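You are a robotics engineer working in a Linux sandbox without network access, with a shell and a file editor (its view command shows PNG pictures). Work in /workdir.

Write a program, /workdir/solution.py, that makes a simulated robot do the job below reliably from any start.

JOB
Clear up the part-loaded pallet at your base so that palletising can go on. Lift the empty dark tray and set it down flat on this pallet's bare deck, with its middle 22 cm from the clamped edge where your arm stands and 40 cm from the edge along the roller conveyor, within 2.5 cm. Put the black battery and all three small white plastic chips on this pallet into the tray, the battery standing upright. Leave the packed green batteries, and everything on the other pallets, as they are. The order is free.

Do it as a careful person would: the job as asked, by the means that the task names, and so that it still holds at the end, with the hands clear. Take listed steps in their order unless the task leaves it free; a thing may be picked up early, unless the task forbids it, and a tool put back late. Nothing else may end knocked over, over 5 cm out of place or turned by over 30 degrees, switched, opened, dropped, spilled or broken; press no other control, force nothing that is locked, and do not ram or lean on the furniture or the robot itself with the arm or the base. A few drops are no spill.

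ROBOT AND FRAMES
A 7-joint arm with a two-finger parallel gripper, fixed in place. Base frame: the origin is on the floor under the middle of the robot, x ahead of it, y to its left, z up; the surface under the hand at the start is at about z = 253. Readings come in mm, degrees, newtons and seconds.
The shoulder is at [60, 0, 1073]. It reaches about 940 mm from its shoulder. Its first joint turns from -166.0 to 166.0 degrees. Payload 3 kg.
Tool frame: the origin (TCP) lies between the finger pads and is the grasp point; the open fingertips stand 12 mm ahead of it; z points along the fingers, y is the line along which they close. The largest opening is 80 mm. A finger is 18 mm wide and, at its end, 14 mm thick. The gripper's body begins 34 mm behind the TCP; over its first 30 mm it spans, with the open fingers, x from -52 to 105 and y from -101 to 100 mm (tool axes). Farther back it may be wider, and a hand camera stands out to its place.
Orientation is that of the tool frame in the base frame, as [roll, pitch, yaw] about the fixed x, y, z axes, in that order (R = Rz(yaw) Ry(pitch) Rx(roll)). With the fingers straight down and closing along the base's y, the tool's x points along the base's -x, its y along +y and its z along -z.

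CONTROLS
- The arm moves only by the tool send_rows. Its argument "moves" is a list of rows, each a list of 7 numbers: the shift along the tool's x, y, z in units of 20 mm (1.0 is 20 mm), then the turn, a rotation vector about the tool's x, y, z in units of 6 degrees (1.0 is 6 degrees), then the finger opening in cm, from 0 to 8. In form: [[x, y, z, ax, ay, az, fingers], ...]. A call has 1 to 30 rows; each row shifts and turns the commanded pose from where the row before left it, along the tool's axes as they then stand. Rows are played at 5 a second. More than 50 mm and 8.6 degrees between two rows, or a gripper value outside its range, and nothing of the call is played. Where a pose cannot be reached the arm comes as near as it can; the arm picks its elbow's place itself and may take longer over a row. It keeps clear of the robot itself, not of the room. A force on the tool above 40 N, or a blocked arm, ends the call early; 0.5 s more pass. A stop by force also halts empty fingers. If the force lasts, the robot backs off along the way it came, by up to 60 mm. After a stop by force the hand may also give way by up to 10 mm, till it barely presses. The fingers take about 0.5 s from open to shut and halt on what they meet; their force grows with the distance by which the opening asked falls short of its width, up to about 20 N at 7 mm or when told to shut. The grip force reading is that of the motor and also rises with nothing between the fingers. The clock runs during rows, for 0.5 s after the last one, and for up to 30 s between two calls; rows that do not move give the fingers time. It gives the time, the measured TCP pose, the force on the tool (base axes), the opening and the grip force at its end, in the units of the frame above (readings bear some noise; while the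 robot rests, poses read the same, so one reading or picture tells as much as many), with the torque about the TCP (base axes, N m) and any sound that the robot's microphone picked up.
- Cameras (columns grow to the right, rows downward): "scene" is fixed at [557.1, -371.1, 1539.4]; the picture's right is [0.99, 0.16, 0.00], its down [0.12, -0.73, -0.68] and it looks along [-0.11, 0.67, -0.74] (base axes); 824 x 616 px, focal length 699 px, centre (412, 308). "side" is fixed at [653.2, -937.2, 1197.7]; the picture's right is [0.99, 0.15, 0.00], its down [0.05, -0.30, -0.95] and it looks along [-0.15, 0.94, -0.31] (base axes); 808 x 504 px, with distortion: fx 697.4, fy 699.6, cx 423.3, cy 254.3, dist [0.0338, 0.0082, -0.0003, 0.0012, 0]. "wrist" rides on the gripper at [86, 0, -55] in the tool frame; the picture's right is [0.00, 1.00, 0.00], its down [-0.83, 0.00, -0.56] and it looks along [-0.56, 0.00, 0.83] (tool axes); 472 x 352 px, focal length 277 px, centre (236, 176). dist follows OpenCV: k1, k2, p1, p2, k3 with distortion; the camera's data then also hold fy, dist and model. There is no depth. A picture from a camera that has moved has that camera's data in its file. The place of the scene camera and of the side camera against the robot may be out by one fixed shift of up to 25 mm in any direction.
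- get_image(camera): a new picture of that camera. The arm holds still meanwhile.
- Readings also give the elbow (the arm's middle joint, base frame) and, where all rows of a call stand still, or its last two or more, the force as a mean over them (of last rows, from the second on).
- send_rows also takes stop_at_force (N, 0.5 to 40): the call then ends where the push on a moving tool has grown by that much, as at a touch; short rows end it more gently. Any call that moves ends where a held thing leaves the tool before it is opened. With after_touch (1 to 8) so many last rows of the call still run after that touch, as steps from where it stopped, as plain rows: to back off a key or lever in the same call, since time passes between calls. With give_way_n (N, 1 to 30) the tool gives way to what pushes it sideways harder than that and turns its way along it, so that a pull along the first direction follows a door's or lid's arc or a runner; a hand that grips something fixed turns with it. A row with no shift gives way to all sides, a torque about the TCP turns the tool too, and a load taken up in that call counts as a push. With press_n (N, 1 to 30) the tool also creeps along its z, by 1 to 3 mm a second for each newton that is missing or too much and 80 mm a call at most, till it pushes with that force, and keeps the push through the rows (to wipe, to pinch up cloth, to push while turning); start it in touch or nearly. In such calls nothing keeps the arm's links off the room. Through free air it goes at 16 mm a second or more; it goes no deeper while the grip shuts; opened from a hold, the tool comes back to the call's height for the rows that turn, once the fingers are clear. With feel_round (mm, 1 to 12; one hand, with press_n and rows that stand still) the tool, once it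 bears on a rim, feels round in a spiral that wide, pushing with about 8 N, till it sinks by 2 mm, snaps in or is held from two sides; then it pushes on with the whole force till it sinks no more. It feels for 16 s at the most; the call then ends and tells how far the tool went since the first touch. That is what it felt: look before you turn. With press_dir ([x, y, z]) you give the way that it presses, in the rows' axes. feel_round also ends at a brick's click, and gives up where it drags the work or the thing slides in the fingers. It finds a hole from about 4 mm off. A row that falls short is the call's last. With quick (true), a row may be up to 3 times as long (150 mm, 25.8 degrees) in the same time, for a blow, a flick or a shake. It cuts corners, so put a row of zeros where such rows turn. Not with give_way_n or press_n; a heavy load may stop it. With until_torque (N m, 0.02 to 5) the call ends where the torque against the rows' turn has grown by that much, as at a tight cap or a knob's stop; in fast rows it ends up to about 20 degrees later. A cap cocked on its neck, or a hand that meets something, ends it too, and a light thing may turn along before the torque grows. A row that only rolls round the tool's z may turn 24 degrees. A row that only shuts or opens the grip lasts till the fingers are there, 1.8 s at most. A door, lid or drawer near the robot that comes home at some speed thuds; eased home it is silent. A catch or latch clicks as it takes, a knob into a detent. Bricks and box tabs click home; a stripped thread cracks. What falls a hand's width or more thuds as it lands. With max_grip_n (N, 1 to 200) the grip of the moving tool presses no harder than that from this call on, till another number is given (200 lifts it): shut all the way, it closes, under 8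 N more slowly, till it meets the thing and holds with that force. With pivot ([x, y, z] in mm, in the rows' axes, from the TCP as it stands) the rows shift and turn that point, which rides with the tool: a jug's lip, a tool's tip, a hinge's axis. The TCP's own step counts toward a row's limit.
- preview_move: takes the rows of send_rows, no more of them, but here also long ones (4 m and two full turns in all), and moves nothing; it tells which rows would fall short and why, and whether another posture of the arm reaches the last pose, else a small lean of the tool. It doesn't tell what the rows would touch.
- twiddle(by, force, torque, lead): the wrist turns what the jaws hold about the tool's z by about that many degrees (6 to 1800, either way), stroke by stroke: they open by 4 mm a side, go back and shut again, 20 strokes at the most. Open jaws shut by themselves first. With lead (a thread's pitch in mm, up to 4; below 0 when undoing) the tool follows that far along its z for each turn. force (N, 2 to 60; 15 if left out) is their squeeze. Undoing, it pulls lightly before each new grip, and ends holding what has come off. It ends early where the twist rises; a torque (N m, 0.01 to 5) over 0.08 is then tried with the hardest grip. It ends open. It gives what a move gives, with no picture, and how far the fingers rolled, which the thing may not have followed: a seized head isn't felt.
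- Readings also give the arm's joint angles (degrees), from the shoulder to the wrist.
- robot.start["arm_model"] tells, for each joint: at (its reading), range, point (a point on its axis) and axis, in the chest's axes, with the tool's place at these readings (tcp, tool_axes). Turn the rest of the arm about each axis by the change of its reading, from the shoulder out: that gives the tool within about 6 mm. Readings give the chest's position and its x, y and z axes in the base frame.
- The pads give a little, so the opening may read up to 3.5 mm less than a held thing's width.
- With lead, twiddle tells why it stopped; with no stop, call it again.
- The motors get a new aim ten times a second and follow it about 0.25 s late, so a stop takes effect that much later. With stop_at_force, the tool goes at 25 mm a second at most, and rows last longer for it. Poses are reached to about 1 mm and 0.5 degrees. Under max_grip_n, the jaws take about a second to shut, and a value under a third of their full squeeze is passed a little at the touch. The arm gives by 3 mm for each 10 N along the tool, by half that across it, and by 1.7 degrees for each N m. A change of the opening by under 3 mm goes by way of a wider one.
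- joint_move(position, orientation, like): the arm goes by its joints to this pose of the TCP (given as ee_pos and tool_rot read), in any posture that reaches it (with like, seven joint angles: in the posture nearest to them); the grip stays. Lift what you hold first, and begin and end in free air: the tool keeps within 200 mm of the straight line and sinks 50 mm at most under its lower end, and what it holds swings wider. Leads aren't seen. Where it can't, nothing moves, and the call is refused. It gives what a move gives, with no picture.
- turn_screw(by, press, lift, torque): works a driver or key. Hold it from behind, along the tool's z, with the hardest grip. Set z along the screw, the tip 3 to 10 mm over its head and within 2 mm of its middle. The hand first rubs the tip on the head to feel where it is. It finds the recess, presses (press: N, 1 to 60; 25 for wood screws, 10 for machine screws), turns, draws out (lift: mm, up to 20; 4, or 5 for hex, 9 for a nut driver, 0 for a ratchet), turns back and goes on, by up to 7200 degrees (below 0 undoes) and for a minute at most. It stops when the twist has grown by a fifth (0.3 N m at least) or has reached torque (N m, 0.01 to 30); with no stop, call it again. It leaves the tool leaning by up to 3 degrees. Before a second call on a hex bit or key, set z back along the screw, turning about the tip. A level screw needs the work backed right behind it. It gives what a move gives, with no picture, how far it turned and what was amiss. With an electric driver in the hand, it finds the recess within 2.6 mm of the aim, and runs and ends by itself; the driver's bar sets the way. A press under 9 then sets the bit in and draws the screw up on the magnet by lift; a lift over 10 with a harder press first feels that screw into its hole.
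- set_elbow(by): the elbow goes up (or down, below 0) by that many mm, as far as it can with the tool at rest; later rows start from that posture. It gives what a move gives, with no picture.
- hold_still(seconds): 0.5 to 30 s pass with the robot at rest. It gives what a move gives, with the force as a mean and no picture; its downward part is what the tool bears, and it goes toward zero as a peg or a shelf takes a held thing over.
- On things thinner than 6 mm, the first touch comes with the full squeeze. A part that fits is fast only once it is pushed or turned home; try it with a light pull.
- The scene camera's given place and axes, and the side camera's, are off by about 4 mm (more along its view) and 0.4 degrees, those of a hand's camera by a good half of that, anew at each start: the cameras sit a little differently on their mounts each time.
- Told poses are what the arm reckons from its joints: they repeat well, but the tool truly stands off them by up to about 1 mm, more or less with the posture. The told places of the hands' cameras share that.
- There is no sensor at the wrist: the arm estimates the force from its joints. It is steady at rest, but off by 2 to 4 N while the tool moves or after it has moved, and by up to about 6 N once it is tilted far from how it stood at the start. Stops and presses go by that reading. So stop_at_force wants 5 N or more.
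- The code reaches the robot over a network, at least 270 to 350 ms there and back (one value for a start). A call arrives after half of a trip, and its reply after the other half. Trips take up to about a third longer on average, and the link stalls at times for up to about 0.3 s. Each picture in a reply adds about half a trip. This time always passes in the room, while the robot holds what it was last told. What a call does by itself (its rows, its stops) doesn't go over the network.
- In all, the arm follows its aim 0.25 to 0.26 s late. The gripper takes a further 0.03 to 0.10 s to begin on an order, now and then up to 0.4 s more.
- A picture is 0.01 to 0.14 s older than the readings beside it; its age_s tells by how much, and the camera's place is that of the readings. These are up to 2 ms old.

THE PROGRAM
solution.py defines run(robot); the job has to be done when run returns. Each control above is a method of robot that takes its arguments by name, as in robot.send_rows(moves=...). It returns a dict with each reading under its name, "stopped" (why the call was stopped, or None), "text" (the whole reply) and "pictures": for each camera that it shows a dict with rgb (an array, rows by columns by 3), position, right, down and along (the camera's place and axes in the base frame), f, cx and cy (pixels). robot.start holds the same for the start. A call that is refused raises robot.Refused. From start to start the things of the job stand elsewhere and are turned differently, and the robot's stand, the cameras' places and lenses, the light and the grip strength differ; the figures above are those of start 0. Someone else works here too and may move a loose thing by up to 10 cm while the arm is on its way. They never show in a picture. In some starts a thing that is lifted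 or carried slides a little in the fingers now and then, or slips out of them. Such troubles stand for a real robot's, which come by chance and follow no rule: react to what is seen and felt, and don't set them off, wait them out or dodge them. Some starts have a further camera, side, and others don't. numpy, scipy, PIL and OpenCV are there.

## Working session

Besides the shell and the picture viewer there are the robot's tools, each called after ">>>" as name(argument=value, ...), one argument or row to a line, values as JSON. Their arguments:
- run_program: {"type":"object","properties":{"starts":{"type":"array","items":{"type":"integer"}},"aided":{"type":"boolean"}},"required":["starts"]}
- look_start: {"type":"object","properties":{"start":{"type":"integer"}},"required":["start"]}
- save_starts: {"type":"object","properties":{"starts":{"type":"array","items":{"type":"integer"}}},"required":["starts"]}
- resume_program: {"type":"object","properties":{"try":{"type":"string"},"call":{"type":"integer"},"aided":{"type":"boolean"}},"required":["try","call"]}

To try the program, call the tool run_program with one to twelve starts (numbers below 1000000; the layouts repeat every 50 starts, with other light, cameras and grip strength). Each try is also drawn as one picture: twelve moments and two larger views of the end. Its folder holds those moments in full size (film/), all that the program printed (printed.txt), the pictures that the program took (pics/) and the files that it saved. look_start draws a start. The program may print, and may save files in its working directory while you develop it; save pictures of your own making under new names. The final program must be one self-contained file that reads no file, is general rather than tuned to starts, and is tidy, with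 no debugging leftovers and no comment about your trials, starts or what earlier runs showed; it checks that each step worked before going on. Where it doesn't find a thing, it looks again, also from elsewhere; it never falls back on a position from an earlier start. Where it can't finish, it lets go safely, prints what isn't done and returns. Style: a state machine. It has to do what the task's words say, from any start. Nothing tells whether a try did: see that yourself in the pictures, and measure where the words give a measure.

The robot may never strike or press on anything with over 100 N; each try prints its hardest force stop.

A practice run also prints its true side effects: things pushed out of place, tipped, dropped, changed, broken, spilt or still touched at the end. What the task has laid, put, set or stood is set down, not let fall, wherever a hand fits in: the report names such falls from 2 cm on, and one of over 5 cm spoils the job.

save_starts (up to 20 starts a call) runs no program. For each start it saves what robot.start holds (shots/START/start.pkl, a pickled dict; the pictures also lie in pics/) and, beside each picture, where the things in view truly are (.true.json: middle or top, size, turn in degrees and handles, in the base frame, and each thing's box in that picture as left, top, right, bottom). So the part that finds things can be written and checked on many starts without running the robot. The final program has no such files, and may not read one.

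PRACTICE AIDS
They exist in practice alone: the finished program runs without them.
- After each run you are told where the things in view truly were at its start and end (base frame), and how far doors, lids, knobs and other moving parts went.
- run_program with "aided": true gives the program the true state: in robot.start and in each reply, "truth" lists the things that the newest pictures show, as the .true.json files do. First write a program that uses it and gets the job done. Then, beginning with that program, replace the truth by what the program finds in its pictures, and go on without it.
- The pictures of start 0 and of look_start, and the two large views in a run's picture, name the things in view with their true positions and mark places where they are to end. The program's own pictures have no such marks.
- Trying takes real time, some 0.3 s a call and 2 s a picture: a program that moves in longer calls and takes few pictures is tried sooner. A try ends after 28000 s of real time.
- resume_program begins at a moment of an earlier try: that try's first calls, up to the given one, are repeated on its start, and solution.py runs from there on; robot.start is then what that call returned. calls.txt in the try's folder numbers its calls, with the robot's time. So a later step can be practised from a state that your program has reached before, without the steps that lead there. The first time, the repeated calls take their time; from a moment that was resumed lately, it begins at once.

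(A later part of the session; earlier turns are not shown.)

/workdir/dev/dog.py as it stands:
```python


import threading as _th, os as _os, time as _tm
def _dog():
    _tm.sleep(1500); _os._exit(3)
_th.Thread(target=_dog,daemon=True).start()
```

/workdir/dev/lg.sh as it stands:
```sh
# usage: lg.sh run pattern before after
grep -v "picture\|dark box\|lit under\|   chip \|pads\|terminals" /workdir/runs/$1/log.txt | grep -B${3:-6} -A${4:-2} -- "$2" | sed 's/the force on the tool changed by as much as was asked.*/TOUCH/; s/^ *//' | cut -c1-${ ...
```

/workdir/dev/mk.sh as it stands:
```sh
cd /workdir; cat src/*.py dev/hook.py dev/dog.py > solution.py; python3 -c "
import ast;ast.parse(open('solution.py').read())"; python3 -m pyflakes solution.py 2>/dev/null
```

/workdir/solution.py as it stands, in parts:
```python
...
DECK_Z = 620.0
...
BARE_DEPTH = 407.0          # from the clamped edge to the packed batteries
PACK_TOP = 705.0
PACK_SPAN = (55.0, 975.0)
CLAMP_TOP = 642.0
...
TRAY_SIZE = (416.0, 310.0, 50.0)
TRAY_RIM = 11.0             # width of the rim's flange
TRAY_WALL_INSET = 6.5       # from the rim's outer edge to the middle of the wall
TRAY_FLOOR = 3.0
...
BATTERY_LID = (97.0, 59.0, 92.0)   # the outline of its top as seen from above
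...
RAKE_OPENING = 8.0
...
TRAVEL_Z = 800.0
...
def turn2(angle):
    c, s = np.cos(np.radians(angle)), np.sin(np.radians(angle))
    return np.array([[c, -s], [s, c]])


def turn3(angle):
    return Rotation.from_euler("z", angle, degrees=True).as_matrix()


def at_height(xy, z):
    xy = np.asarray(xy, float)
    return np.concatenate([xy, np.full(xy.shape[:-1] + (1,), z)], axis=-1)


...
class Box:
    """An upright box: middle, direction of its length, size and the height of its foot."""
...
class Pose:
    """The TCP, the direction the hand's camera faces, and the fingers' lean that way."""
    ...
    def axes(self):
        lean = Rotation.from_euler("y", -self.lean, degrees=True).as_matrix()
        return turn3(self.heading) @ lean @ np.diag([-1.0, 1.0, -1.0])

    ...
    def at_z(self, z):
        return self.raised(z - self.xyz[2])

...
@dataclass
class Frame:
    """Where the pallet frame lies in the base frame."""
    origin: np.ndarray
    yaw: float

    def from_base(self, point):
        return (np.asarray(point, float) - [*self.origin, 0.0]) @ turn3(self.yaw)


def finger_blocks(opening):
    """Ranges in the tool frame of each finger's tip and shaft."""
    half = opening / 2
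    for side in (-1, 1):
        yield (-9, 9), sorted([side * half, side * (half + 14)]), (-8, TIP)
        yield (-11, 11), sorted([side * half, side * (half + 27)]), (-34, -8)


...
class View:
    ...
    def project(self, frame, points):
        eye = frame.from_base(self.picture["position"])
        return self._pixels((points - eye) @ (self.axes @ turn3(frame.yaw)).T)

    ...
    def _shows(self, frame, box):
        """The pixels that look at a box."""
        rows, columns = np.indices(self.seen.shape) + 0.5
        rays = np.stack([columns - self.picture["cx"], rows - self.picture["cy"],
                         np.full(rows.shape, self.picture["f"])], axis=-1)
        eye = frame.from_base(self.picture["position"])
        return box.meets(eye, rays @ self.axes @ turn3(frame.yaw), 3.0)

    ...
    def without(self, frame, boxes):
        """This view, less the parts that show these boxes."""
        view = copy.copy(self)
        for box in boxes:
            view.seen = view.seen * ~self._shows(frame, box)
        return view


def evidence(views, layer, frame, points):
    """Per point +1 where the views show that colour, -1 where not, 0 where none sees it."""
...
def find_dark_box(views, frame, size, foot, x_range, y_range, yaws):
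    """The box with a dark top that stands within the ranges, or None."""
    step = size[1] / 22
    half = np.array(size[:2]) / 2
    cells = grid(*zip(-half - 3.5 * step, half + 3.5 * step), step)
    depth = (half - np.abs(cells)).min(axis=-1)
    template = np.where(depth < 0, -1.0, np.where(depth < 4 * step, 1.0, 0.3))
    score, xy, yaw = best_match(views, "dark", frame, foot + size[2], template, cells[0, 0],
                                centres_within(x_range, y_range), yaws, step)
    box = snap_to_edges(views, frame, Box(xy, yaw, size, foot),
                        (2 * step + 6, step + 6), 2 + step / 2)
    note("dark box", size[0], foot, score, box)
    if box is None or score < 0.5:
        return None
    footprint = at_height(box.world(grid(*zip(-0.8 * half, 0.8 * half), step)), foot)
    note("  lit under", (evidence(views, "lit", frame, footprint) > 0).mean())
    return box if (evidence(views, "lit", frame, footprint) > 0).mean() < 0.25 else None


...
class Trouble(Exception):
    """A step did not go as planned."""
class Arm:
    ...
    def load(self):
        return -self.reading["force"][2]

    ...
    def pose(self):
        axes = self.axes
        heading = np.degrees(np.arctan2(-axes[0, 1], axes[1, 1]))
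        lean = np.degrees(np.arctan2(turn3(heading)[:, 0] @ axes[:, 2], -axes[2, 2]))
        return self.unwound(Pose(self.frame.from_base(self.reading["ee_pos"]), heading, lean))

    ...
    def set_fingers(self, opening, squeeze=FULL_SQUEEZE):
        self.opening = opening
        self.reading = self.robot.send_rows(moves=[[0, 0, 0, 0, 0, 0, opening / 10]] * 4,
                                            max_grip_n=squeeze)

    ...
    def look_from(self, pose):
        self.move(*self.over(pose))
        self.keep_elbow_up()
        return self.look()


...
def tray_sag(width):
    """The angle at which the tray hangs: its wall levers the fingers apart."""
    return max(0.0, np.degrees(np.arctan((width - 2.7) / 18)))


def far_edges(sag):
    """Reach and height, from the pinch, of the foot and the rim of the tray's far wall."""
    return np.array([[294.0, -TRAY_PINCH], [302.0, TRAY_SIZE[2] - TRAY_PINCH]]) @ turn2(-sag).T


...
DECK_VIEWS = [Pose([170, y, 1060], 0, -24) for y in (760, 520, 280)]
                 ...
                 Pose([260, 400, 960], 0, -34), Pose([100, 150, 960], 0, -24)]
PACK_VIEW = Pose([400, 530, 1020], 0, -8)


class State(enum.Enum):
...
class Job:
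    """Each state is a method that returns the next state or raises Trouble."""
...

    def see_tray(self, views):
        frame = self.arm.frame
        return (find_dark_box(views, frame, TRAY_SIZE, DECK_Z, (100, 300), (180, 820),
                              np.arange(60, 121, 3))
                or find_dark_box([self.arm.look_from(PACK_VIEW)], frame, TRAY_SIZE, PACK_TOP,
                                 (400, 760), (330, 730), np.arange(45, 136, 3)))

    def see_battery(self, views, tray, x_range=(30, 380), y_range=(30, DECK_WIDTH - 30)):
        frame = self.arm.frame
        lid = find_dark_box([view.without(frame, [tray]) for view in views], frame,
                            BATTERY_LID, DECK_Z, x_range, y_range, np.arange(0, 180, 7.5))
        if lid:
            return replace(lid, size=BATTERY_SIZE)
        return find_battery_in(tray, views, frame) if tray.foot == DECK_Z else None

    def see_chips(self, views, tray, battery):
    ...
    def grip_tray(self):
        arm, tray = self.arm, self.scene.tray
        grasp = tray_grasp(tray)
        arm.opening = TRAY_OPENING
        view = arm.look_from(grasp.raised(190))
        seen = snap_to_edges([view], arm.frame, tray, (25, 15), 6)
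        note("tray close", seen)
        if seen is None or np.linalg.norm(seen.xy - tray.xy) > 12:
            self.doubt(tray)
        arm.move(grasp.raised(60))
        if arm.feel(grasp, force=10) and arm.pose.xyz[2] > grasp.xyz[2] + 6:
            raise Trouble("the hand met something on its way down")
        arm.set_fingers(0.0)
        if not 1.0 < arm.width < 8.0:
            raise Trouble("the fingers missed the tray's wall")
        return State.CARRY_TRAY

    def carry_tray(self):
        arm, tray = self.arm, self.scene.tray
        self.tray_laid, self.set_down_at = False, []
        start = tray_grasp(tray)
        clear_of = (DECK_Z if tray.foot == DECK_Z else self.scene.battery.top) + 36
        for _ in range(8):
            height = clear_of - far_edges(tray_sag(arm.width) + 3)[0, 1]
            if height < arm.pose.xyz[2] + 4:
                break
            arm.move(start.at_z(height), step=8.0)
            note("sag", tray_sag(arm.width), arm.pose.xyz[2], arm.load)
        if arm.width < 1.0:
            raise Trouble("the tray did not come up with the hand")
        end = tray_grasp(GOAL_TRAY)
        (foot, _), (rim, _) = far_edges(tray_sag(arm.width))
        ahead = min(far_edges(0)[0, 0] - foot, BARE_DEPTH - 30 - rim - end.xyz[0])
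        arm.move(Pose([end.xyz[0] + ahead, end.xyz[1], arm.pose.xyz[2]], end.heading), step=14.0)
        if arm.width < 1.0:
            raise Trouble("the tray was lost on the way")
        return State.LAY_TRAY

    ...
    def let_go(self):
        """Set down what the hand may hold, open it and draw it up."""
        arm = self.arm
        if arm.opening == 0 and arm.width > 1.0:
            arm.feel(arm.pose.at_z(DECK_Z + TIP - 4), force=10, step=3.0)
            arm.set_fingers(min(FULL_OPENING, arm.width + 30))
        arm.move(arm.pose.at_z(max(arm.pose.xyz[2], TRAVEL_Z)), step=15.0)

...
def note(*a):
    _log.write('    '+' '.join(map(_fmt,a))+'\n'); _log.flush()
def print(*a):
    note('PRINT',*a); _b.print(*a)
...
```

>>> run_program(
  starts=[61,56,60,65,75,86],
  aided=true,
)

```text
start 61: the program ran to its end; ended at 447 s after 193 calls; force stops 1, the hardest at 40 N; side effects: none; picture: runs/021_start61/film.png
truly, at the start (base frame, mm): dark tray middle [785.0, 432.0, 730.0], turned -45.0 degrees; near left pallet top [547.0, 146.0, 620.0], turned -45.0 degrees; plastic chip middle [293.0, 178.0, 622.0], turned 0.0 degrees; plastic chip middle [736.0, 56.0, 622.0], turned 108.0 degrees; plastic chip middle [385.0, 575.0, 622.0], turned 169.0 degrees; battery middle [228.0, 270.0, 667.0], turned -37.0 degrees
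truly, at the end (base frame, mm): dark tray middle [636.0, 99.0, 645.0], turned -45.0 degrees; near left pallet top [547.0, 146.0, 620.0], turned -45.0 degrees; plastic chip middle [497.0, 179.0, 626.0], turned -24.0 degrees; plastic chip middle [553.0, 240.0, 626.0], turned 132.0 degrees; plastic chip middle [527.0, 206.0, 626.0], turned -35.0 degrees; battery middle [635.0, 99.0, 671.0], turned -37.0 degrees
truly, parts that move: pallet clamp slides from 0 (shut) to 45 (open) mm: -0.2 at the start, -0.2 to -0.2 on the way, -0.2 at the end
CARRY_TRAY: the tray did not come up with the hand
RECOVER: a move was cut short: stopped in row 1: the held thing left the tool; the commanded pose is now the measured one
CARRY: a move was cut short: stopped in row 8: the held thing left the tool; the commanded pose is now the measured one
The tray is in its place and holds the battery and all the chips.
troubles 3 t 446.4

start 56: the program ran to its end; ended at 410 s after 188 calls; force stops 0; side effects: none; picture: runs/021_start56/film.png
truly, at the start (base frame, mm): dark tray middle [679.0, 538.0, 730.0], turned -45.0 degrees; near left pallet top [441.0, 252.0, 620.0], turned -45.0 degrees; plastic chip middle [501.0, 292.0, 622.0], turned -145.0 degrees; plastic chip middle [484.0, 19.0, 622.0], turned -136.0 degrees; plastic chip middle [257.0, 635.0, 622.0], turned -38.0 degrees; battery middle [286.0, 291.0, 667.0], turned 73.0 degrees; light green battery middle [566.0, 484.0, 662.0], turned -45.0 degrees; light green battery middle [647.0, 403.0, 662.0], turned -45.0 degrees; light green battery middle [485.0, 565.0, 662.0], turned -45.0 degrees; light green battery middle [728.0, 322.0, 662.0], turned -45.0 degrees; light green battery middle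 [536.0, 615.0, 662.0], turned -45.0 degrees; light green battery middle [779.0, 372.0, 662.0], turned -45.0 degrees; light green battery middle [404.0, 646.0, 662.0], turned -45.0 degrees
truly, at the end (base frame, mm): dark tray middle [531.0, 209.0, 645.0], turned -45.0 degrees; near left pallet top [441.0, 252.0, 620.0], turned -45.0 degrees; plastic chip middle [418.0, 323.0, 626.0], turned 147.0 degrees; plastic chip middle [586.0, 41.0, 626.0], turned 155.0 degrees; plastic chip middle [377.0, 278.0, 626.0], turned -56.0 degrees; battery middle [533.0, 210.0, 671.0], turned 72.0 degrees
truly, parts that move: pallet clamp slides from 0 (shut) to 45 (open) mm: -0.2 at the start, -0.2 to -0.2 on the way, -0.2 at the end
APPROACH: it no longer lies where it was seen
The tray is in its place and holds the battery and all the chips.
troubles 1 t 409.9

start 60: the program ran to its end; ended at 385 s after 168 calls; force stops 0; side effects: none; picture: runs/021_start60/film.png
truly, at the start (base frame, mm): dark tray middle [714.0, 502.0, 730.0], turned -45.0 degrees; near left pallet top [477.0, 216.0, 620.0], turned -45.0 degrees; plastic chip middle [563.0, 308.0, 622.0], turned 135.0 degrees; plastic chip middle [655.0, 131.0, 622.0], turned 165.0 degrees; plastic chip middle [342.0, 498.0, 622.0], turned -134.0 degrees; battery middle [195.0, 291.0, 667.0], turned -100.0 degrees
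truly, at the end (base frame, mm): dark tray middle [564.0, 173.0, 645.0], turned -45.0 degrees; near left pallet top [477.0, 216.0, 620.0], turned -45.0 degrees; plastic chip middle [482.0, 314.0, 626.0], turned -17.0 degrees; plastic chip middle [662.0, 49.0, 626.0], turned 166.0 degrees; plastic chip middle [452.0, 287.0, 626.0], turned 159.0 degrees; battery middle [566.0, 173.0, 671.0], turned -57.0 degrees
truly, parts that move: pallet clamp slides from 0 (shut) to 45 (open) mm: -0.2 at the start, -0.2 to -0.2 on the way, -0.2 at the end
The tray is in its place and holds the battery and all the chips.
troubles 0 t 384.5

start 65: the program ran to its end; ended at 374 s after 160 calls; force stops 0; side effects: none; picture: runs/021_start65/film.png
truly, at the start (base frame, mm): dark tray middle [714.0, 502.0, 730.0], turned -45.0 degrees; near left pallet top [477.0, 216.0, 620.0], turned -45.0 degrees; plastic chip middle [372.0, 161.0, 622.0], turned -39.0 degrees; plastic chip middle [576.0, 62.0, 622.0], turned 159.0 degrees; plastic chip middle [284.0, 617.0, 622.0], turned 117.0 degrees; battery middle [308.0, 456.0, 667.0], turned -165.0 degrees; light green battery middle [520.0, 529.0, 662.0], turned -45.0 degrees; light green battery middle [440.0, 611.0, 662.0], turned -45.0 degrees; light green battery middle [359.0, 691.0, 662.0], turned -45.0 degrees; light green battery middle [602.0, 449.0, 662.0], turned -45.0 degrees; light green battery middle [491.0, 660.0, 662.0], turned -45.0 degrees; light green battery middle [571.0, 579.0, 662.0], turned -45.0 degrees; light green battery middle [409.0, 741.0, 662.0], turned -45.0 degrees
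truly, at the end (base frame, mm): dark tray middle [565.0, 172.0, 645.0], turned -45.0 degrees; near left pallet top [477.0, 216.0, 620.0], turned -45.0 degrees; plastic chip middle [447.0, 286.0, 626.0], turned -15.0 degrees; plastic chip middle [634.0, 17.0, 626.0], turned 163.0 degrees; plastic chip middle [491.0, 331.0, 626.0], turned 139.0 degrees; battery middle [569.0, 174.0, 671.0], turned -163.0 degrees
truly, parts that move: pallet clamp slides from 0 (shut) to 45 (open) mm: -0.2 at the start, -0.2 to -0.2 on the way, -0.2 at the end
The tray is in its place and holds the battery and all the chips.
troubles 0 t 373.5

start 75: the program ran to its end; ended at 380 s after 164 calls; force stops 0; side effects: none; picture: runs/021_start75/film.png
truly, at the start (base frame, mm): dark tray middle [714.0, 573.0, 730.0], turned -45.0 degrees; near left pallet top [477.0, 287.0, 620.0], turned -45.0 degrees; plastic chip middle [503.0, 498.0, 622.0], turned 134.0 degrees; plastic chip middle [725.0, 93.0, 622.0], turned -73.0 degrees; plastic chip middle [56.0, 544.0, 622.0], turned -73.0 degrees; battery middle [334.0, 561.0, 667.0], turned -32.0 degrees; pallet clamp middle [83.0, 380.0, 581.0], slid to -0.2 (shut 0.0, open 45.0)
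truly, at the end (base frame, mm): dark tray middle [563.0, 242.0, 645.0], turned -45.0 degrees; near left pallet top [477.0, 287.0, 620.0], turned -45.0 degrees; plastic chip middle [390.0, 296.0, 626.0], turned 160.0 degrees; plastic chip middle [675.0, 129.0, 626.0], turned -60.0 degrees; plastic chip middle [421.0, 321.0, 626.0], turned 151.0 degrees; battery middle [557.0, 242.0, 671.0], turned -31.0 degrees
truly, parts that move: pallet clamp slides from 0 (shut) to 45 (open) mm: -0.2 at the start, -0.2 to -0.2 on the way, -0.2 at the end
The tray is in its place and holds the battery and all the chips.
troubles 0 t 379.6

start 86: the program ran to its end; ended at 399 s after 169 calls; force stops 0; side effects: none; picture: runs/021_start86/film.png
truly, at the start (base frame, mm): dark tray middle [714.0, 502.0, 730.0], turned -45.0 degrees; near left pallet top [477.0, 216.0, 620.0], turned -45.0 degrees; plastic chip middle [359.0, 574.0, 622.0], turned -159.0 degrees; plastic chip middle [439.0, 42.0, 622.0], turned 154.0 degrees; plastic chip middle [232.0, 375.0, 622.0], turned -41.0 degrees; battery middle [369.0, 267.0, 667.0], turned -140.0 degrees
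truly, at the end (base frame, mm): dark tray middle [565.0, 171.0, 645.0], turned -45.0 degrees; near left pallet top [477.0, 216.0, 620.0], turned -45.0 degrees; plastic chip middle [478.0, 312.0, 626.0], turned -68.0 degrees; plastic chip middle [621.0, 3.0, 626.0], turned 165.0 degrees; plastic chip middle [394.0, 226.0, 626.0], turned -44.0 degrees; battery middle [563.0, 173.0, 671.0], turned -141.0 degrees
truly, parts that move: pallet clamp slides from 0 (shut) to 45 (open) mm: -0.2 at the start, -0.2 to -0.2 on the way, -0.2 at the end
CARRY: a move was cut short: stopped in row 20: the held thing left the tool; the commanded pose is now the measured one
The tray is in its place and holds the battery and all the chips.
troubles 1 t 398.3
```

```bash
cd /workdir; sh dev/lg.sh 021_start61 "PRINT [CR][AE]R*[YC]" 9 4 170 | head -48; grep -n "limit" runs/021_start61/log.txt | cut -c1-160; grep -h "sag" runs/021_start5*/log.txt runs/021_start61/log.txt
```

```text
TRUE plastic chip [261.8 730.9 622. ] 62 tilt 0 tcp [260. 730. 634.] w 44.40
== survey call 26 t=52.3 Pose([260.  729.9 673.3] h54 l-0) w 44.40 F [0.2, 0.0, 0.1] q [ 53  44  -6 125  21  12 -71]
== choose call 34 t=65.5 Pose([ 400.1  530.2 1019.8] h-0 l-8) w 80.10 F [0.5, 0.7, 0.9] q [ 48  37 -29  76  14  79 -25]
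== grip_tray call 34 t=65.5 Pose([ 400.1  530.2 1019.8] h-0 l-8) w 80.10 F [0.5, 0.7, 0.9] q [ 48  37 -29  76  14  79 -25]
tray close Box([559.  530.2] 90 z705)
TRUE dark tray [558.2 535.3 730. ] -90 tilt 0 tcp [410. 530. 724.] w 2.90
== carry_tray call 39 t=79.7 Pose([409.8 530.1 724.5] h90 l0) w 2.90 F [-0.2, -0.1, 2.3] q [  35   57   -9   85   12   39 -114]
TRUE dark tray [557.5 534.5 730. ] -90 tilt 0 tcp [410. 531. 788.] w 0.00
sag 0.00 787.70 0.40
PRINT CARRY_TRAY: the tray did not come up with the hand
== recover call 40 t=82.2 Pose([409.9 530.8 787.7] h90 l-0) w 0.00 F [0.4, -0.4, -0.4] q [  37   49  -11   89   12   43 -114]
# 41 send_rows [409.8 530.7 788.2] F [0.0, 0.3, 0.9] w 0.00 stopped in row 1: the held thing left the tool; the commanded pose is now the measured one []
PRINT RECOVER: a move was cut short: stopped in row 1: the held thing left the tool; the commanded pose is now the measured one
== recover call 41 t=83.2 Pose([409.8 530.7 788.2] h90 l-0) w 0.00 F [0.0, 0.3, 0.9] q [  36   49  -11   89   12   43 -114]
== survey call 42 t=84.3 Pose([409.6 530.8 799.1] h90 l-0) w 0.00 F [-0.1, 0.6, 0.1] q [  37   48  -11   90   11   44 -114]
== choose call 50 t=98.0 Pose([ 399.4  531.3 1020.6] h0 l-8) w 80.10 F [-0.2, 0.4, 0.0] q [ 53  38 -36  77  18  79 -28]
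== grip_tray call 50 t=98.0 Pose([ 399.4  531.3 1020.6] h0 l-8) w 80.10 F [-0.2, 0.4, 0.0] q [ 53  38 -36  77  18  79 -28]
--
errand  Box([260.9 721.8] 54 z620) Pose([260.9 721.8 632. ] h54 l0) room 14.43 -> Box([258.5 561.2] 76 z623) Pose([258.5 561.2 641. ] h77 l0)
close look Box([261.2 727.8] 57 z620) [0.4 6. ] 3.00
== grip call 74 t=160.4 Pose([260.8 723.4 701.6] h54 l0) w 43.60 F [-0.4, -0.4, 1.0] q [ 37  40   4 128 -10  13 -49]
# 77 send_rows [261.9 728.9 632.3] F [-0.7, 0.3, 1.2] w 43.30 stopped in row 10: TOUCH
TRUE plastic chip [263.3 729.5 622. ] 62 tilt 0 tcp [261. 728. 632.] w 16.50
== carry call 78 t=171.8 Pose([261.3 728.  632.4] h54 l0) w 16.50 F [0.0, 0.7, 0.6] q [ 39  51   2 121 -11   8 -47]
TRUE plastic chip [263.3 729.5 633. ] 62 tilt 0 tcp [261. 728. 643.] w 16.50
TRUE plastic chip [263.3 709.7 622. ] 65 tilt 0 tcp [259. 644. 693.] w 0.00
# 80 send_rows [259.4 643.9 693.3] F [-1.1, 0.9, 0.1] w 0.00 stopped in row 8: the held thing left the tool; the commanded pose is now the measured one []
PRINT CARRY: a move was cut short: stopped in row 8: the held thing left the tool; the commanded pose is now the measured one
== recover call 80 t=175.5 Pose([259.4 643.9 693.3] h66 l-0) w 0.00 F [-1.1, 0.9, 0.1] q [ 26  42   6 125 -18  14 -63]
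== survey call 81 t=177.9 Pose([259.3 644.3 800. ] h66 l-0) w 0.00 F [0.3, 0.0, 1.4] q [ 20  26  12 131 -14  25 -67]
== choose call 87 t=187.3 Pose([ 170.1  280.7 1059.7] h-0 l-24) w 80.10 F [0.6, 0.9, 1.1] q [  8  27  -7  82 -13  90 -41]
== approach call 88 t=187.3 Pose([ 170.1  280.7 1059.7] h-0 l-24) w 80.10 F [0.6, 0.9, 1.1] q [  8  27  -7  82 -13  90 -41]
166:    # 93 send_rows [263.  706.7 632.2] F [-0.5, 0.6, -0.3] w 44.20 stopped in row 10: the force on the tool passed its limit at 40 N (the readings are from 
    sag 11.62 787.80 6.40
    sag 12.53 842.30 6.60
    sag 12.53 847.00 6.40
    sag 0.00 787.70 0.40
    sag 10.08 788.00 5.70
    sag 11.00 834.60 6.00
    sag 11.00 839.40 5.90
```

```bash
cd /workdir && grep -h "dark box 416" runs/01[358]*/log.txt runs/021*/log.txt | awk '{k=$4" "($6=="None"?"none":"box")" "int($5*20)/20; c[k]++} END{for(k in c) print k,c[k]}' | sort
python3 - <<'E'
import sys; sys.path.insert(0,'dev'); from ed import *
sub(G,'PACK_SPAN =','PACK_EDGE = np.array([BARE_DEPTH, 0.0, PACK_TOP])\nPACK_SPAN =')
sub(G,'''def at_height(''','''def tip3(angle):
    """The turn about y that raises the x axis."""
    return Rotation.from_euler("y", -angle, degrees=True).as_matrix()


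def at_height(''')
sub(G,'''        lean = Rotation.from_euler("y", -self.lean, degrees=True).as_matrix()
        return turn3(self.heading) @ lean @ np.diag([-1.0, 1.0, -1.0])''','''        return turn3(self.heading) @ tip3(self.lean) @ np.diag([-1.0, 1.0, -1.0])''')
cut(G,'class Frame:','def finger_blocks','''class Frame:
    """Where the pallet frame lies in the base frame. It can be tipped about the pack's edge."""
    origin: np.ndarray
    yaw: float
    tip: float = 0.0

    @property
    def axes(self):
        return turn3(self.yaw) @ tip3(self.tip)

    def from_base(self, point):
        level = (np.asarray(point, float) - [*self.origin, 0.0]) @ turn3(self.yaw)
        return PACK_EDGE + (level - PACK_EDGE) @ tip3(self.tip)


''')
sub(V,'(self.axes @ turn3(frame.yaw)).T','(self.axes @ frame.axes).T')
sub(V,'rays @ self.axes @ turn3(frame.yaw), 3.0','rays @ self.axes @ frame.axes, 3.0')
sub(V,'"""The box with a dark top that stands within the ranges, or None."""','"""The box with a dark top that stands within the ranges, or None; first how well it fits."""')
sub(V,'''    if box is None or score < 0.5:
        return None
''','''    if box is None or score < 0.5:
        return 0.0, None
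''')
sub(V,'''    return box if (evidence(views, "lit", frame, footprint) > 0).mean() < 0.25 else None
''','''    if (evidence(views, "lit", frame, footprint) > 0).mean() > 0.25:
        return 0.0, None
    return score, box


def find_leaning_tray(views, frame, tip):
    """The tray that leans from the deck on the pack's edge at about this angle, as above.

    It is given as a tall upright box whose near wall stands where the tray's own does.
    """
    half = TRAY_SIZE[1] / 2
    x = BARE_DEPTH - (PACK_TOP - DECK_Z) / np.sin(np.radians(tip)) + half - TRAY_RIM
    score, tray = find_dark_box(views, replace(frame, tip=tip), TRAY_SIZE, PACK_TOP,
                                (x - 25, x + 25), (250, 750), np.arange(66, 115, 3))
    if tray is None:
        return 0.0, None
    inward = turn2(tray.yaw - 90) @ [half - TRAY_WALL_INSET, 0.0]
    wall = at_height(tray.xy - inward, PACK_TOP + TRAY_SIZE[2] / 2)
    wall = PACK_EDGE + tip3(tip) @ (wall - PACK_EDGE)
    size = (*TRAY_SIZE[:2], TRAY_SIZE[2] + 2 * half * np.sin(np.radians(tip)))
    return score, Box(wall[:2] + inward, tray.yaw, size, DECK_Z + 2 * TRAY_FLOOR)
''')
cut(J,'    def see_tray(','    def see_battery','''    def see_tray(self, views):
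        """The tray lies on the deck or on the pack, or leans between them after a slip."""
        frame = self.arm.frame
        fits = [find_dark_box(views, frame, TRAY_SIZE, DECK_Z, (100, 300), (180, 820),
                              np.arange(60, 121, 3))]
        if fits[-1][0] < PLAIN_FIT:
            views = [self.arm.look_from(PACK_VIEW)]
            fits.append(find_dark_box(views, frame, TRAY_SIZE, PACK_TOP, (400, 760), (330, 730),
                                      np.arange(45, 136, 3)))
        if fits[-1][0] < PLAIN_FIT:
            views.append(self.arm.look_from(DECK_VIEWS[1]))
            fits += [find_leaning_tray(views, frame, tip) for tip in (18, 21, 25, 29, 34)]
        return max(fits, key=lambda fit: fit[0])[1]

''')
sub(J,'''        lid = find_dark_box([view.without(frame, [tray]) for view in views], frame,
                            BATTERY_LID,''','''        _, lid = find_dark_box([view.without(frame, [tray]) for view in views], frame,
                               BATTERY_LID,''')
sub(J,'PACK_VIEW = Pose([400, 530, 1020], 0, -8)\n','PACK_VIEW = Pose([400, 530, 1020], 0, -8)\nPLAIN_FIT = 0.8             # a tray that fits so well needs no other explanation\n')
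sub(J,'arm.pose.xyz[2] > grasp.xyz[2] + 6:','arm.pose.xyz[2] > grasp.xyz[2] + 10:')
sub(J,'''        if not 1.0 < arm.width < 8.0:''','''        if not 1.0 < arm.width < (8.0 if tray.size == TRAY_SIZE else 40.0):''')
cut(J,'        for _ in range(8):\n            height','        if arm.width < 1.0:\n            raise Trouble("the tray did not','''        sag = 0.0
        for _ in range(8):
            height = clear_of - far_edges(sag + 3)[0, 1]
            if height < arm.pose.xyz[2] + 4:
                break
            arm.move(start.at_z(height), step=8.0)
            sag = tray_sag(arm.width)
            note("sag", sag, arm.pose.xyz[2], arm.load)
''')
sub(J,'far_edges(tray_sag(arm.width))\n        ahead','far_edges(sag)\n        ahead')
sub(J,'''        arm.move(arm.pose.at_z(max(arm.pose.xyz[2], TRAVEL_Z)), step=15.0)''','''        elif arm.opening == 0:
            arm.set_fingers(RAKE_OPENING)
        arm.move(arm.pose.at_z(max(arm.pose.xyz[2], TRAVEL_Z)), step=15.0)''')
sub(J,'''        elif arm.opening == 0:
            arm.set_fingers(RAKE_OPENING)
''','''        arm.opening = max(arm.opening, RAKE_OPENING)
''')
E
cat > dev/drop.py <<'E'


_carry=Job.carry_tray; _left=[]
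def _drop(self):
    arm=self.arm
    if not hasattr(self,'drops'):
        k=int(abs(arm.robot.start['ee_pos'][0]))%3; self.drops=[[395,335,285],[370,310,430],[410,350,265]][k]; Job.MAX_TROUBLES=12
    st=None
    if self.drops:
        x=self.drops.pop(0); mv=arm.move
        def move(*path,step=40.):
            if step==14.0:
                p=path[0]; y=arm.pose.xyz[1]+(p.xyz[1]-arm.pose.xyz[1])*0.5
                mv(Pose([x-148,y,p.xyz[2]],p.heading),step=14.); arm.set_fingers(60.); arm.opening=0; arm.move=mv
                arm.reading=dict(arm.reading,gripper_width=0.0); arm.opening=60
                raise Trouble(f'DROP {x}')
            return mv(*path,step=step)
        arm.move=move
        try: return _carry(self)
        finally: arm.move=mv
    return _carry(self)
Job.carry_tray=_drop
_choose=Job.choose
Job.choose=lambda self: (note('SCENE',self.scene.tray,self.scene.battery,len(self.scene.chips)), State.DONE if self.tray_laid else _choose(self))[1]
E
sh dev/mk.sh; cat dev/drop.py >> solution.py; for s in 5 12 14 9; do python3 -c "
import pickle;print($s,int(abs(pickle.load(open('shots/$s/start.pkl','rb'))['ee_pos'][0]))%3)"; done
```

```text
620.00 box 0.85 115
620.00 box 0.9 31
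620.00 none 0.15 118
620.00 none 0.2 1
705.00 box 0.7 11
705.00 box 0.75 107
5 0
12 1
14 1
9 1
```

```bash
cd /workdir && python3 - <<'E'
import sys; sys.path.insert(0,'dev'); from ed import *
cut(J,'        if fits[-1][0] < PLAIN_FIT:\n            views = [','        return max(fits','''        if fits[0][0] < PLAIN_FIT:
            view = self.arm.look_from(PACK_VIEW)
            fits.append(find_dark_box([view], frame, TRAY_SIZE, PACK_TOP, (400, 760), (330, 730),
                                      np.arange(45, 136, 3)))
            fits += [find_leaning_tray([*views, view], frame, tip) for tip in (18, 21, 25, 29, 34)]
''')
E
sh dev/mk.sh; cat dev/drop.py >> solution.py; for s in 3 7 8 13 16 17 19; do python3 -c "
import pickle;print($s,int(abs(pickle.load(open('shots/$s/start.pkl','rb'))['ee_pos'][0]))%3,end='; ')"; done
```

```text
3 1; 7 2; 8 2; 13 1; 16 2; 17 0; 19 2; 
```

>>> run_program(
  starts=[5,12,7],
  aided=true,
)

```text
start 5: the program ran to its end; ended at 319 s after 146 calls; force stops 0; side effects: tray was dropped, not set down; picture: runs/022_start5/film.png
truly, at the start (base frame, mm): dark tray middle [643.0, 573.0, 730.0], turned -45.0 degrees; near left pallet top [406.0, 287.0, 620.0], turned -45.0 degrees; plastic chip middle [106.0, 373.0, 622.0], turned -13.0 degrees; plastic chip middle [621.0, -4.0, 622.0], turned 34.0 degrees; plastic chip middle [44.0, 591.0, 622.0], turned 102.0 degrees; battery middle [93.0, 518.0, 667.0], turned 37.0 degrees
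truly, at the end (base frame, mm): dark tray middle [500.0, 243.0, 645.0], turned -45.0 degrees; near left pallet top [406.0, 287.0, 620.0], turned -45.0 degrees; plastic chip middle [106.0, 373.0, 622.0], turned -13.0 degrees; plastic chip middle [661.0, -33.0, 622.0], turned 91.0 degrees; plastic chip middle [44.0, 591.0, 622.0], turned 102.0 degrees; battery middle [93.0, 518.0, 667.0], turned 37.0 degrees
truly, parts that move: pallet clamp slides from 0 (shut) to 45 (open) mm: -0.2 at the start, -0.2 to -0.2 on the way, -0.2 at the end
CARRY_TRAY: DROP 395
GRIP_TRAY: it no longer lies where it was seen
CARRY_TRAY: DROP 335
GRIP_TRAY: it no longer lies where it was seen
CARRY_TRAY: DROP 285
GRIP_TRAY: it no longer lies where it was seen
troubles 6 t 318.1

start 12: the program ran to its end; ended at 328 s after 148 calls; force stops 0; side effects: none; picture: runs/022_start12/film.png
truly, at the start (base frame, mm): dark tray middle [714.0, 502.0, 730.0], turned -45.0 degrees; near left pallet top [477.0, 216.0, 620.0], turned -45.0 degrees; plastic chip middle [387.0, 490.0, 622.0], turned 6.0 degrees; plastic chip middle [556.0, 95.0, 622.0], turned 31.0 degrees; plastic chip middle [204.0, 592.0, 622.0], turned 58.0 degrees; battery middle [241.0, 439.0, 667.0], turned -74.0 degrees
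truly, at the end (base frame, mm): dark tray middle [564.0, 169.0, 645.0], turned -45.0 degrees; near left pallet top [477.0, 216.0, 620.0], turned -45.0 degrees; plastic chip middle [387.0, 490.0, 622.0], turned 6.0 degrees; plastic chip middle [756.0, -110.0, 622.0], turned 7.0 degrees; plastic chip middle [204.0, 592.0, 622.0], turned 58.0 degrees; battery middle [241.0, 439.0, 667.0], turned -74.0 degrees
truly, parts that move: pallet clamp slides from 0 (shut) to 45 (open) mm: -0.2 at the start, -0.2 to -0.2 on the way, -0.2 at the end
CARRY_TRAY: DROP 370
GRIP_TRAY: it no longer lies where it was seen
CARRY_TRAY: DROP 310
GRIP_TRAY: it no longer lies where it was seen
CARRY_TRAY: DROP 430
GRIP_TRAY: it no longer lies where it was seen
troubles 6 t 327.0

start 7: the program ran to its end; ended at 326 s after 153 calls; force stops 0; side effects: none; picture: runs/022_start7/film.png
truly, at the start (base frame, mm): dark tray middle [860.0, -100.0, 730.0], turned -90.0 degrees; near left pallet top [490.0, -134.0, 620.0], turned -90.0 degrees; plastic chip middle [556.0, -49.0, 622.0], turned -169.0 degrees; plastic chip middle [533.0, -297.0, 622.0], turned 92.0 degrees; plastic chip middle [355.0, 341.0, 622.0], turned 75.0 degrees; battery middle [477.0, 126.0, 667.0], turned 140.0 degrees; light green battery middle [742.0, 285.0, 662.0], turned -90.0 degrees; pallet clamp middle [277.0, 210.0, 581.0], slid to -0.2 (shut 0.0, open 45.0); light green battery middle [742.0, 171.0, 662.0], turned -90.0 degrees
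truly, at the end (base frame, mm): dark tray middle [521.0, -230.0, 645.0], turned -90.0 degrees; near left pallet top [490.0, -134.0, 620.0], turned -90.0 degrees; plastic chip middle [541.0, -558.0, 622.0], turned -173.0 degrees; plastic chip middle [461.0, -539.0, 622.0], turned 93.0 degrees; plastic chip middle [355.0, 341.0, 622.0], turned 75.0 degrees; battery middle [477.0, 126.0, 667.0], turned 140.0 degrees
truly, parts that move: pallet clamp slides from 0 (shut) to 45 (open) mm: -0.2 at the start, -0.2 to -0.2 on the way, -0.2 at the end
CARRY_TRAY: DROP 410
GRIP_TRAY: it no longer lies where it was seen
CARRY_TRAY: DROP 350
GRIP_TRAY: it no longer lies where it was seen
CARRY_TRAY: DROP 265
troubles 5 t 325.6
```

```bash
cd /workdir; for s in 5 12 7; do echo "--- $s"; grep "TRUE dark\|dark box 416\|PRINT\|SCENE\|== carry_tray\|sag\|limit" runs/022_start$s/log.txt | awk '/DROP/{f=1} f' | sed 's/^ *//; s/dark box 416.00/db/; s/ F \[.*//' | grep -v "db .* 0\.[0-4]" | cut -c1-110 | awk '/^db/{printf "%s:%s ",$2,$3; n=1; next} {if(n) print ""; n=0; print}' | head -60; done
```

```text
--- 5
PRINT CARRY_TRAY: DROP 395
620.00:0.66 705.00:0.93 705.00:0.96 705.00:0.83 705.00:0.75 705.00:0.64 
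SCENE Box([306.2 462.4] 90 z626) Box([131.3 876.1] 172 z620) 3
PRINT GRIP_TRAY: it no longer lies where it was seen
620.00:0.66 705.00:0.93 705.00:0.96 705.00:0.83 705.00:0.75 705.00:0.64 
SCENE Box([306.  462.7] 90 z626) Box([131.1 876.3] 172 z620) 3
TRUE dark tray [297.  464.2 694. ] -90 tilt 19 tcp [158. 465. 646.] w 8.50
== carry_tray call 50 t=105.3 Pose([157.8 464.9 645.6] h90 l0) w 8.50
TRUE dark tray [306.2 463.5 749. ] -90 tilt 7 tcp [161. 463. 784.] w 4.40
sag 5.40 783.50 6.00
TRUE dark tray [301.2 462.8 772. ] -90 tilt 9 tcp [157. 463. 812.] w 5.50
sag 8.84 812.50 5.40
TRUE dark tray [301.2 464.2 786. ] -90 tilt 10 tcp [158. 463. 828.] w 5.90
sag 10.08 828.30 5.80
TRUE dark tray [300.5 463.5 792. ] -90 tilt 10 tcp [157. 463. 835.] w 5.90
sag 10.08 835.10 5.40
TRUE dark tray [330.9 431.6 791. ] -90 tilt 11 tcp [188. 431. 835.] w 5.90
TRUE dark tray [313.2 432.4 697. ] -90 tilt 21 tcp [188. 432. 835.] w 59.60
PRINT CARRY_TRAY: DROP 335
620.00:0.62 705.00:0.86 705.00:0.89 705.00:0.88 705.00:0.81 705.00:0.73 
SCENE Box([324.7 430.1] 90 z626) Box([131.1 876.1] 172 z620) 3
620.00:0.62 705.00:0.87 705.00:0.89 705.00:0.88 705.00:0.81 705.00:0.72 
SCENE Box([324.8 430.1] 90 z626) Box([131.3 876.1] 172 z620) 3
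PRINT GRIP_TRAY: it no longer lies where it was seen
620.00:0.62 705.00:0.87 705.00:0.89 705.00:0.88 705.00:0.81 705.00:0.72 
SCENE Box([324.6 429.9] 90 z626) Box([131.4 876.1] 172 z620) 3
TRUE dark tray [316.  432.4 698. ] -90 tilt 21 tcp [176. 430. 650.] w 9.20
== carry_tray call 101 t=213.2 Pose([176.  430.4 649.8] h90 l0) w 9.20
TRUE dark tray [325.2 431.6 754. ] -90 tilt 9 tcp [179. 430. 784.] w 5.20
sag 7.91 783.60 6.20
TRUE dark tray [321.  431.6 791. ] -90 tilt 10 tcp [176. 429. 824.] w 5.90
sag 10.08 824.10 4.70
TRUE dark tray [321.  431.6 802. ] -90 tilt 10 tcp [176. 429. 836.] w 5.90
sag 10.08 835.60 6.90
TRUE dark tray [282.  416.9 800. ] -90 tilt 11 tcp [138. 414. 835.] w 5.90
TRUE dark tray [265.1 415.5 688. ] -90 tilt 17 tcp [138. 415. 835.] w 59.60
PRINT CARRY_TRAY: DROP 285
620.00:0.70 705.00:0.91 705.00:0.87 705.00:0.75 705.00:0.63 705.00:0.55 
SCENE Box([273.4 413.2] 90 z626) Box([131.2 876.3] 172 z620) 3
PRINT GRIP_TRAY: it no longer lies where it was seen
620.00:0.69 705.00:0.91 705.00:0.87 705.00:0.76 705.00:0.63 705.00:0.54 
SCENE Box([273.4 413.4] 90 z626) Box([131.3 876.1] 172 z620) 3
TRUE dark tray [267.2 414.8 689. ] -90 tilt 17 tcp [125. 414. 648.] w 7.80
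== carry_tray call 131 t=276.0 Pose([125.3 414.5 647.9] h90 l-0) w 7.80
TRUE dark tray [273.5 415.5 755. ] -90 tilt 10 tcp [128. 415. 784.] w 5.20
sag 7.91 783.90 6.60
TRUE dark tray [267.9 414.1 785. ] -90 tilt 14 tcp [124. 414. 823.] w 7.00
sag 13.44 823.30 7.00
TRUE dark tray [270.7 414.1 812. ] -90 tilt 14 tcp [127. 413. 852.] w 7.00
sag 13.44 852.10 6.00
TRUE dark tray [219.1 400.8 814. ] -90 tilt 14 tcp [ 75. 400. 853.] w 7.00
TRUE dark tray [219.8 401.5 673. ] -90 tilt 11 tcp [ 75. 401. 705.] w 5.90
TRUE dark tray [220.5 399.3 645. ] -90 tilt 0 tcp [ 72. 399. 649.] w 3.00
TRUE dark tray [221.9 399.3 645. ] -90 tilt 0 tcp [ 72. 400. 648.] w 50.30
620.00:0.91 
SCENE Box([224.2 397.1] 90 z620) Box([130.9 876.3] 172 z620) 3
--- 12
PRINT CARRY_TRAY: DROP 370
620.00:0.63 705.00:0.87 705.00:0.96 705.00:0.89 705.00:0.83 705.00:0.73 
SCENE Box([328.7 464.4] 90 z626) Box([181.1 817.9] 61 z620) 3
PRINT GRIP_TRAY: it no longer lies where it was seen
620.00:0.63 705.00:0.87 705.00:0.96 705.00:0.89 705.00:0.82 705.00:0.73 
SCENE Box([328.7 464.4] 90 z626) Box([181.3 817.9] 61 z620) 3
TRUE dark tray [323.1 465.6 697. ] -90 tilt 21 tcp [181. 464. 646.] w 49.70
TRUE dark tray [320.3 465.6 697. ] -90 tilt 21 tcp [181. 465. 647.] w 9.10
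== carry_tray call 71 t=155.0 Pose([181.  464.8 646.7] h90 l-0) w 9.10
TRUE dark tray [329.4 464.9 754. ] -90 tilt 10 tcp [183. 465. 783.] w 5.60
sag 9.15 782.90 5.40
TRUE dark tray [325.2 464.9 794. ] -90 tilt 12 tcp [180. 465. 830.] w 6.60
sag 12.23 830.30 5.90
TRUE dark tray [324.5 464.2 809. ] -90 tilt 13 tcp [180. 464. 845.] w 6.60
sag 12.23 845.30 5.50
TRUE dark tray [306.8 432.4 808. ] -90 tilt 13 tcp [162. 432. 846.] w 7.00
TRUE dark tray [287.  432.3 691. ] -90 tilt 18 tcp [162. 432. 846.] w 59.80
PRINT CARRY_TRAY: DROP 310
620.00:0.64 705.00:0.92 705.00:0.90 705.00:0.81 705.00:0.70 705.00:0.60 
SCENE Box([291.6 431.1] 90 z626) Box([181.4 817.9] 61 z620) 3
PRINT GRIP_TRAY: it no longer lies where it was seen
620.00:0.63 705.00:0.92 705.00:0.90 705.00:0.80 705.00:0.70 705.00:0.60 
SCENE Box([291.7 431.2] 90 z626) Box([181.3 818. ] 61 z620) 3
TRUE dark tray [284.9 431.6 690. ] -90 tilt 18 tcp [143. 432. 646.] w 8.00
== carry_tray call 102 t=221.8 Pose([142.7 431.5 645.5] h90 l0) w 8.00
TRUE dark tray [292.  431.6 756. ] -90 tilt 10 tcp [145. 432. 783.] w 5.20
sag 7.91 783.20 5.20
TRUE dark tray [287.8 431.6 791. ] -90 tilt 12 tcp [143. 432. 825.] w 6.60
sag 12.23 824.80 5.10
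TRUE dark tray [288.5 430.9 809. ] -90 tilt 13 tcp [143. 431. 846.] w 7.00
sag 13.44 845.50 5.30
TRUE dark tray [288.5 430.9 815. ] -90 tilt 14 tcp [144. 432. 852.] w 7.00
sag 13.44 851.50 5.70
TRUE dark tray [426.4 414.8 812. ] -90 tilt 14 tcp [282. 415. 850.] w 7.30
TRUE dark tray [306.2 411.9 694. ] -90 tilt 20 tcp [283. 415. 851.] w 59.80
PRINT CARRY_TRAY: DROP 430
620.00:0.62 705.00:0.92 705.00:0.91 705.00:0.87 705.00:0.76 705.00:0.66 
SCENE Box([308.8 410.5] 90 z626) Box([181.3 817.7] 61 z620) 3
PRINT GRIP_TRAY: it no longer lies where it was seen
620.00:0.62 705.00:0.92 705.00:0.90 705.00:0.87 705.00:0.76 705.00:0.66 
SCENE Box([308.9 410.5] 90 z626) Box([181.2 817.7] 61 z620) 3
TRUE dark tray [301.2 411.1 693. ] -90 tilt 19 tcp [161. 411. 645.] w 8.80
== carry_tray call 133 t=288.5 Pose([160.7 411.2 645.4] h90 l0) w 8.80
TRUE dark tray [308.3 409.7 755. ] -91 tilt 10 tcp [162. 412. 784.] w 5.60
sag 9.15 783.50 4.90
TRUE dark tray [306.2 410.4 795. ] -90 tilt 13 tcp [161. 411. 831.] w 6.60
sag 12.23 831.20 5.70
TRUE dark tray [304.7 410.4 809. ] -90 tilt 13 tcp [160. 411. 845.] w 6.60
sag 12.23 844.90 5.20
TRUE dark tray [219.9 399.1 806. ] -90 tilt 14 tcp [ 76. 400. 845.] w 7.30
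TRUE dark tray [222.7 399.1 668. ] -90 tilt 9 tcp [ 76. 400. 694.] w 5.60
TRUE dark tray [221.3 400.5 645. ] -90 tilt 0 tcp [ 72. 401. 648.] w 3.10
TRUE dark tray [222.  401.2 645. ] -90 tilt 0 tcp [ 72. 400. 649.] w 50.00
620.00:0.89 
SCENE Box([219.  400.6] 90 z620) Box([181.4 817.9] 62 z620) 3
--- 7
PRINT CARRY_TRAY: DROP 410
620.00:0.62 705.00:0.90 705.00:0.89 705.00:0.89 705.00:0.80 705.00:0.67 
SCENE Box([319.9 468.1] 90 z626) Box([177.4 754.1] 140 z620) 3
PRINT GRIP_TRAY: it no longer lies where it was seen
620.00:0.62 705.00:0.90 705.00:0.89 705.00:0.89 705.00:0.80 705.00:0.68 
SCENE Box([319.7 468.2] 90 z626) Box([177.1 754.4] 140 z620) 3
TRUE dark tray [310.6 466.  696. ] -90 tilt 20 tcp [171. 469. 648.] w 9.00
== carry_tray call 90 t=190.4 Pose([171.5 468.8 648. ] h90 l-0) w 9.00
TRUE dark tray [319.6 468.  755. ] -90 tilt 10 tcp [174. 469. 784.] w 5.10
sag 7.59 784.10 4.10
TRUE dark tray [316.6 465.  793. ] -90 tilt 10 tcp [171. 469. 823.] w 5.70
sag 9.46 823.00 5.30
TRUE dark tray [316.6 465.  800. ] -90 tilt 10 tcp [171. 469. 832.] w 6.00
sag 10.39 831.70 5.10
TRUE dark tray [316.6 467.  805. ] -90 tilt 11 tcp [171. 468. 837.] w 6.00
sag 10.39 837.40 4.40
TRUE dark tray [347.5 431.9 804. ] -90 tilt 11 tcp [202. 434. 837.] w 6.00
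TRUE dark tray [322.5 430.9 698. ] -90 tilt 22 tcp [202. 434. 837.] w 59.70
PRINT CARRY_TRAY: DROP 350
620.00:0.60 705.00:0.84 705.00:0.94 705.00:0.88 705.00:0.80 705.00:0.73 
SCENE Box([331.8 433.4] 90 z626) Box([177.3 754.5] 140 z620) 3
PRINT GRIP_TRAY: it no longer lies where it was seen
620.00:0.60 705.00:0.84 705.00:0.94 705.00:0.89 705.00:0.81 705.00:0.73 
SCENE Box([331.9 433.6] 90 z626) Box([177.3 754.4] 141 z620) 3
TRUE dark tray [321.5 431.  698. ] -90 tilt 21 tcp [183. 435. 649.] w 9.30
== carry_tray call 122 t=259.2 Pose([182.8 434.6 649.1] h90 l-0) w 9.30
TRUE dark tray [331.5 429.9 754. ] -90 tilt 9 tcp [186. 434. 784.] w 5.10
sag 7.59 784.20 5.80
TRUE dark tray [328.5 428.9 791. ] -90 tilt 10 tcp [183. 434. 823.] w 6.00
sag 10.39 823.10 5.00
TRUE dark tray [328.5 430.9 803. ] -90 tilt 11 tcp [183. 434. 836.] w 6.00
sag 10.39 836.20 6.40
TRUE dark tray [261.4 414.1 802. ] -90 tilt 11 tcp [117. 417. 836.] w 6.00
TRUE dark tray [250.4 417.2 645. ] -89 tilt 0 tcp [118. 417. 836.] w 60.60
PRINT CARRY_TRAY: DROP 265
620.00:0.92 
SCENE Box([251.1 419.9] 91 z620) Box([177.1 754.9] 141 z620) 3
TRUE dark tray [251.4 417.2 645. ] -89 tilt 0 tcp [102. 418. 640.] w 3.00
== carry_tray call 139 t=295.8 Pose([102.4 418.4 640. ] h90 l-0) w 3.00
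TRUE dark tray [249.4 417.2 671. ] -89 tilt 9 tcp [102. 418. 690.] w 5.10
sag 7.59 690.10 6.40
TRUE dark tray [249.4 416.2 706. ] -89 tilt 11 tcp [102. 417. 728.] w 6.30
sag 11.31 728.30 5.00
TRUE dark tray [249.4 417.2 724. ] -89 tilt 11 tcp [102. 418. 748.] w 6.30
sag 11.31 747.90 6.60
TRUE dark tray [222.4 397.2 721. ] -90 tilt 12 tcp [ 75. 400. 747.] w 6.30
TRUE dark tray [220.4 397.2 647. ] -90 tilt 1 tcp [ 72. 400. 644.] w 3.00
TRUE dark tray [219.4 397.2 645. ] -90 tilt 0 tcp [ 71. 399. 641.] w 3.00
TRUE dark tray [220.4 397.2 645. ] -90 tilt 0 tcp [ 72. 400. 641.] w 49.80
620.00:0.88 
SCENE Box([220.5 399.7] 90 z620) Box([177.3 754.5] 140 z620) 3
```

```bash
cd /workdir && for s in 5 12 7; do echo "-- $s"; grep -n "thud\|== lay_tray\|TOUCH\|stopped" runs/022_start$s/log.txt | tail -7 | sed 's/the force on the tool changed.*\[/TOUCH [/' | cut -c1-150; done; ls runs/022_start5; cat runs/022_start5/printed.txt | tail -3
```

```text
-- 5
154:    # 71 send_rows [132.5 135.1 632.4] F [0.6, 2.0, 0.2] w 43.70 stopped in row 10: TOUCH []
222:    # 100 send_rows [177.  430.4 649.6] F [0.2, 1.5, 1.1] w 50.00 stopped in row 12: TOUCH []
295:    # 130 send_rows [125.1 415.  647.6] F [-0.5, 0.7, 0.5] w 49.60 stopped in row 13: TOUCH []
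305:    == lay_tray call 135 t=287.2 Pose([ 74.7 400.  852.6] h90 l-0) w 7.00 F [-0.3, 2.2, -5.5] q [ -19   -4   44  163    8   20 -118]
308:    # 137 send_rows [ 71.8 398.9 649.2] F [1.0, 0.7, -2.9] w 3.00 stopped in row 13: TOUCH []
-- 12
41:    # 20 send_rows [161.1 353.7 631.1] F [-0.7, -1.6, 1.0] w 44.10 stopped in row 10: TOUCH []
150:    # 70 send_rows [181.1 464.2 646.4] F [-1.0, -1.4, 1.8] w 49.70 stopped in row 12: TOUCH []
309:    == lay_tray call 137 t=299.4 Pose([ 76.2 399.6 845.2] h90 l-0) w 7.30 F [-0.8, -1.7, -5.2] q [ -41    6   47  155  -13   21 -116]
312:    # 139 send_rows [ 72.  400.8 648.2] F [-0.3, -2.0, 0.3] w 3.10 stopped in row 11: TOUCH []
-- 7
41:    # 20 send_rows [256.1 578.4 632.4] F [2.3, -0.9, 0.7] w 44.10 stopped in row 10: TOUCH []
79:    # 41 send_rows [233.  330.4 632.6] F [0.6, 0.5, 2.2] w 43.80 stopped in row 9: TOUCH []
184:    # 89 send_rows [171.4 469.7 647.7] F [0.2, 0.5, 2.0] w 50.10 stopped in row 12: TOUCH []
258:    # 121 send_rows [182.9 435.3 648.6] F [-0.3, 0.4, 0.9] w 49.80 stopped in row 12: TOUCH []
298:    == lay_tray call 143 t=303.6 Pose([ 75.1 400.1 747.2] h90 l0) w 6.30 F [0.6, 0.3, -4.8] q [ -33   23   -1  154    8    4 -132]
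301:    # 145 send_rows [ 71.4 399.5 640.7] F [0.4, 0.9, -1.6] w 3.00 stopped in row 4: TOUCH []
calls.txt
film
film.png
log.txt
pics
printed.txt
solution.py
CARRY_TRAY: DROP 285
GRIP_TRAY: it no longer lies where it was seen
troubles 6 t 318.1
```

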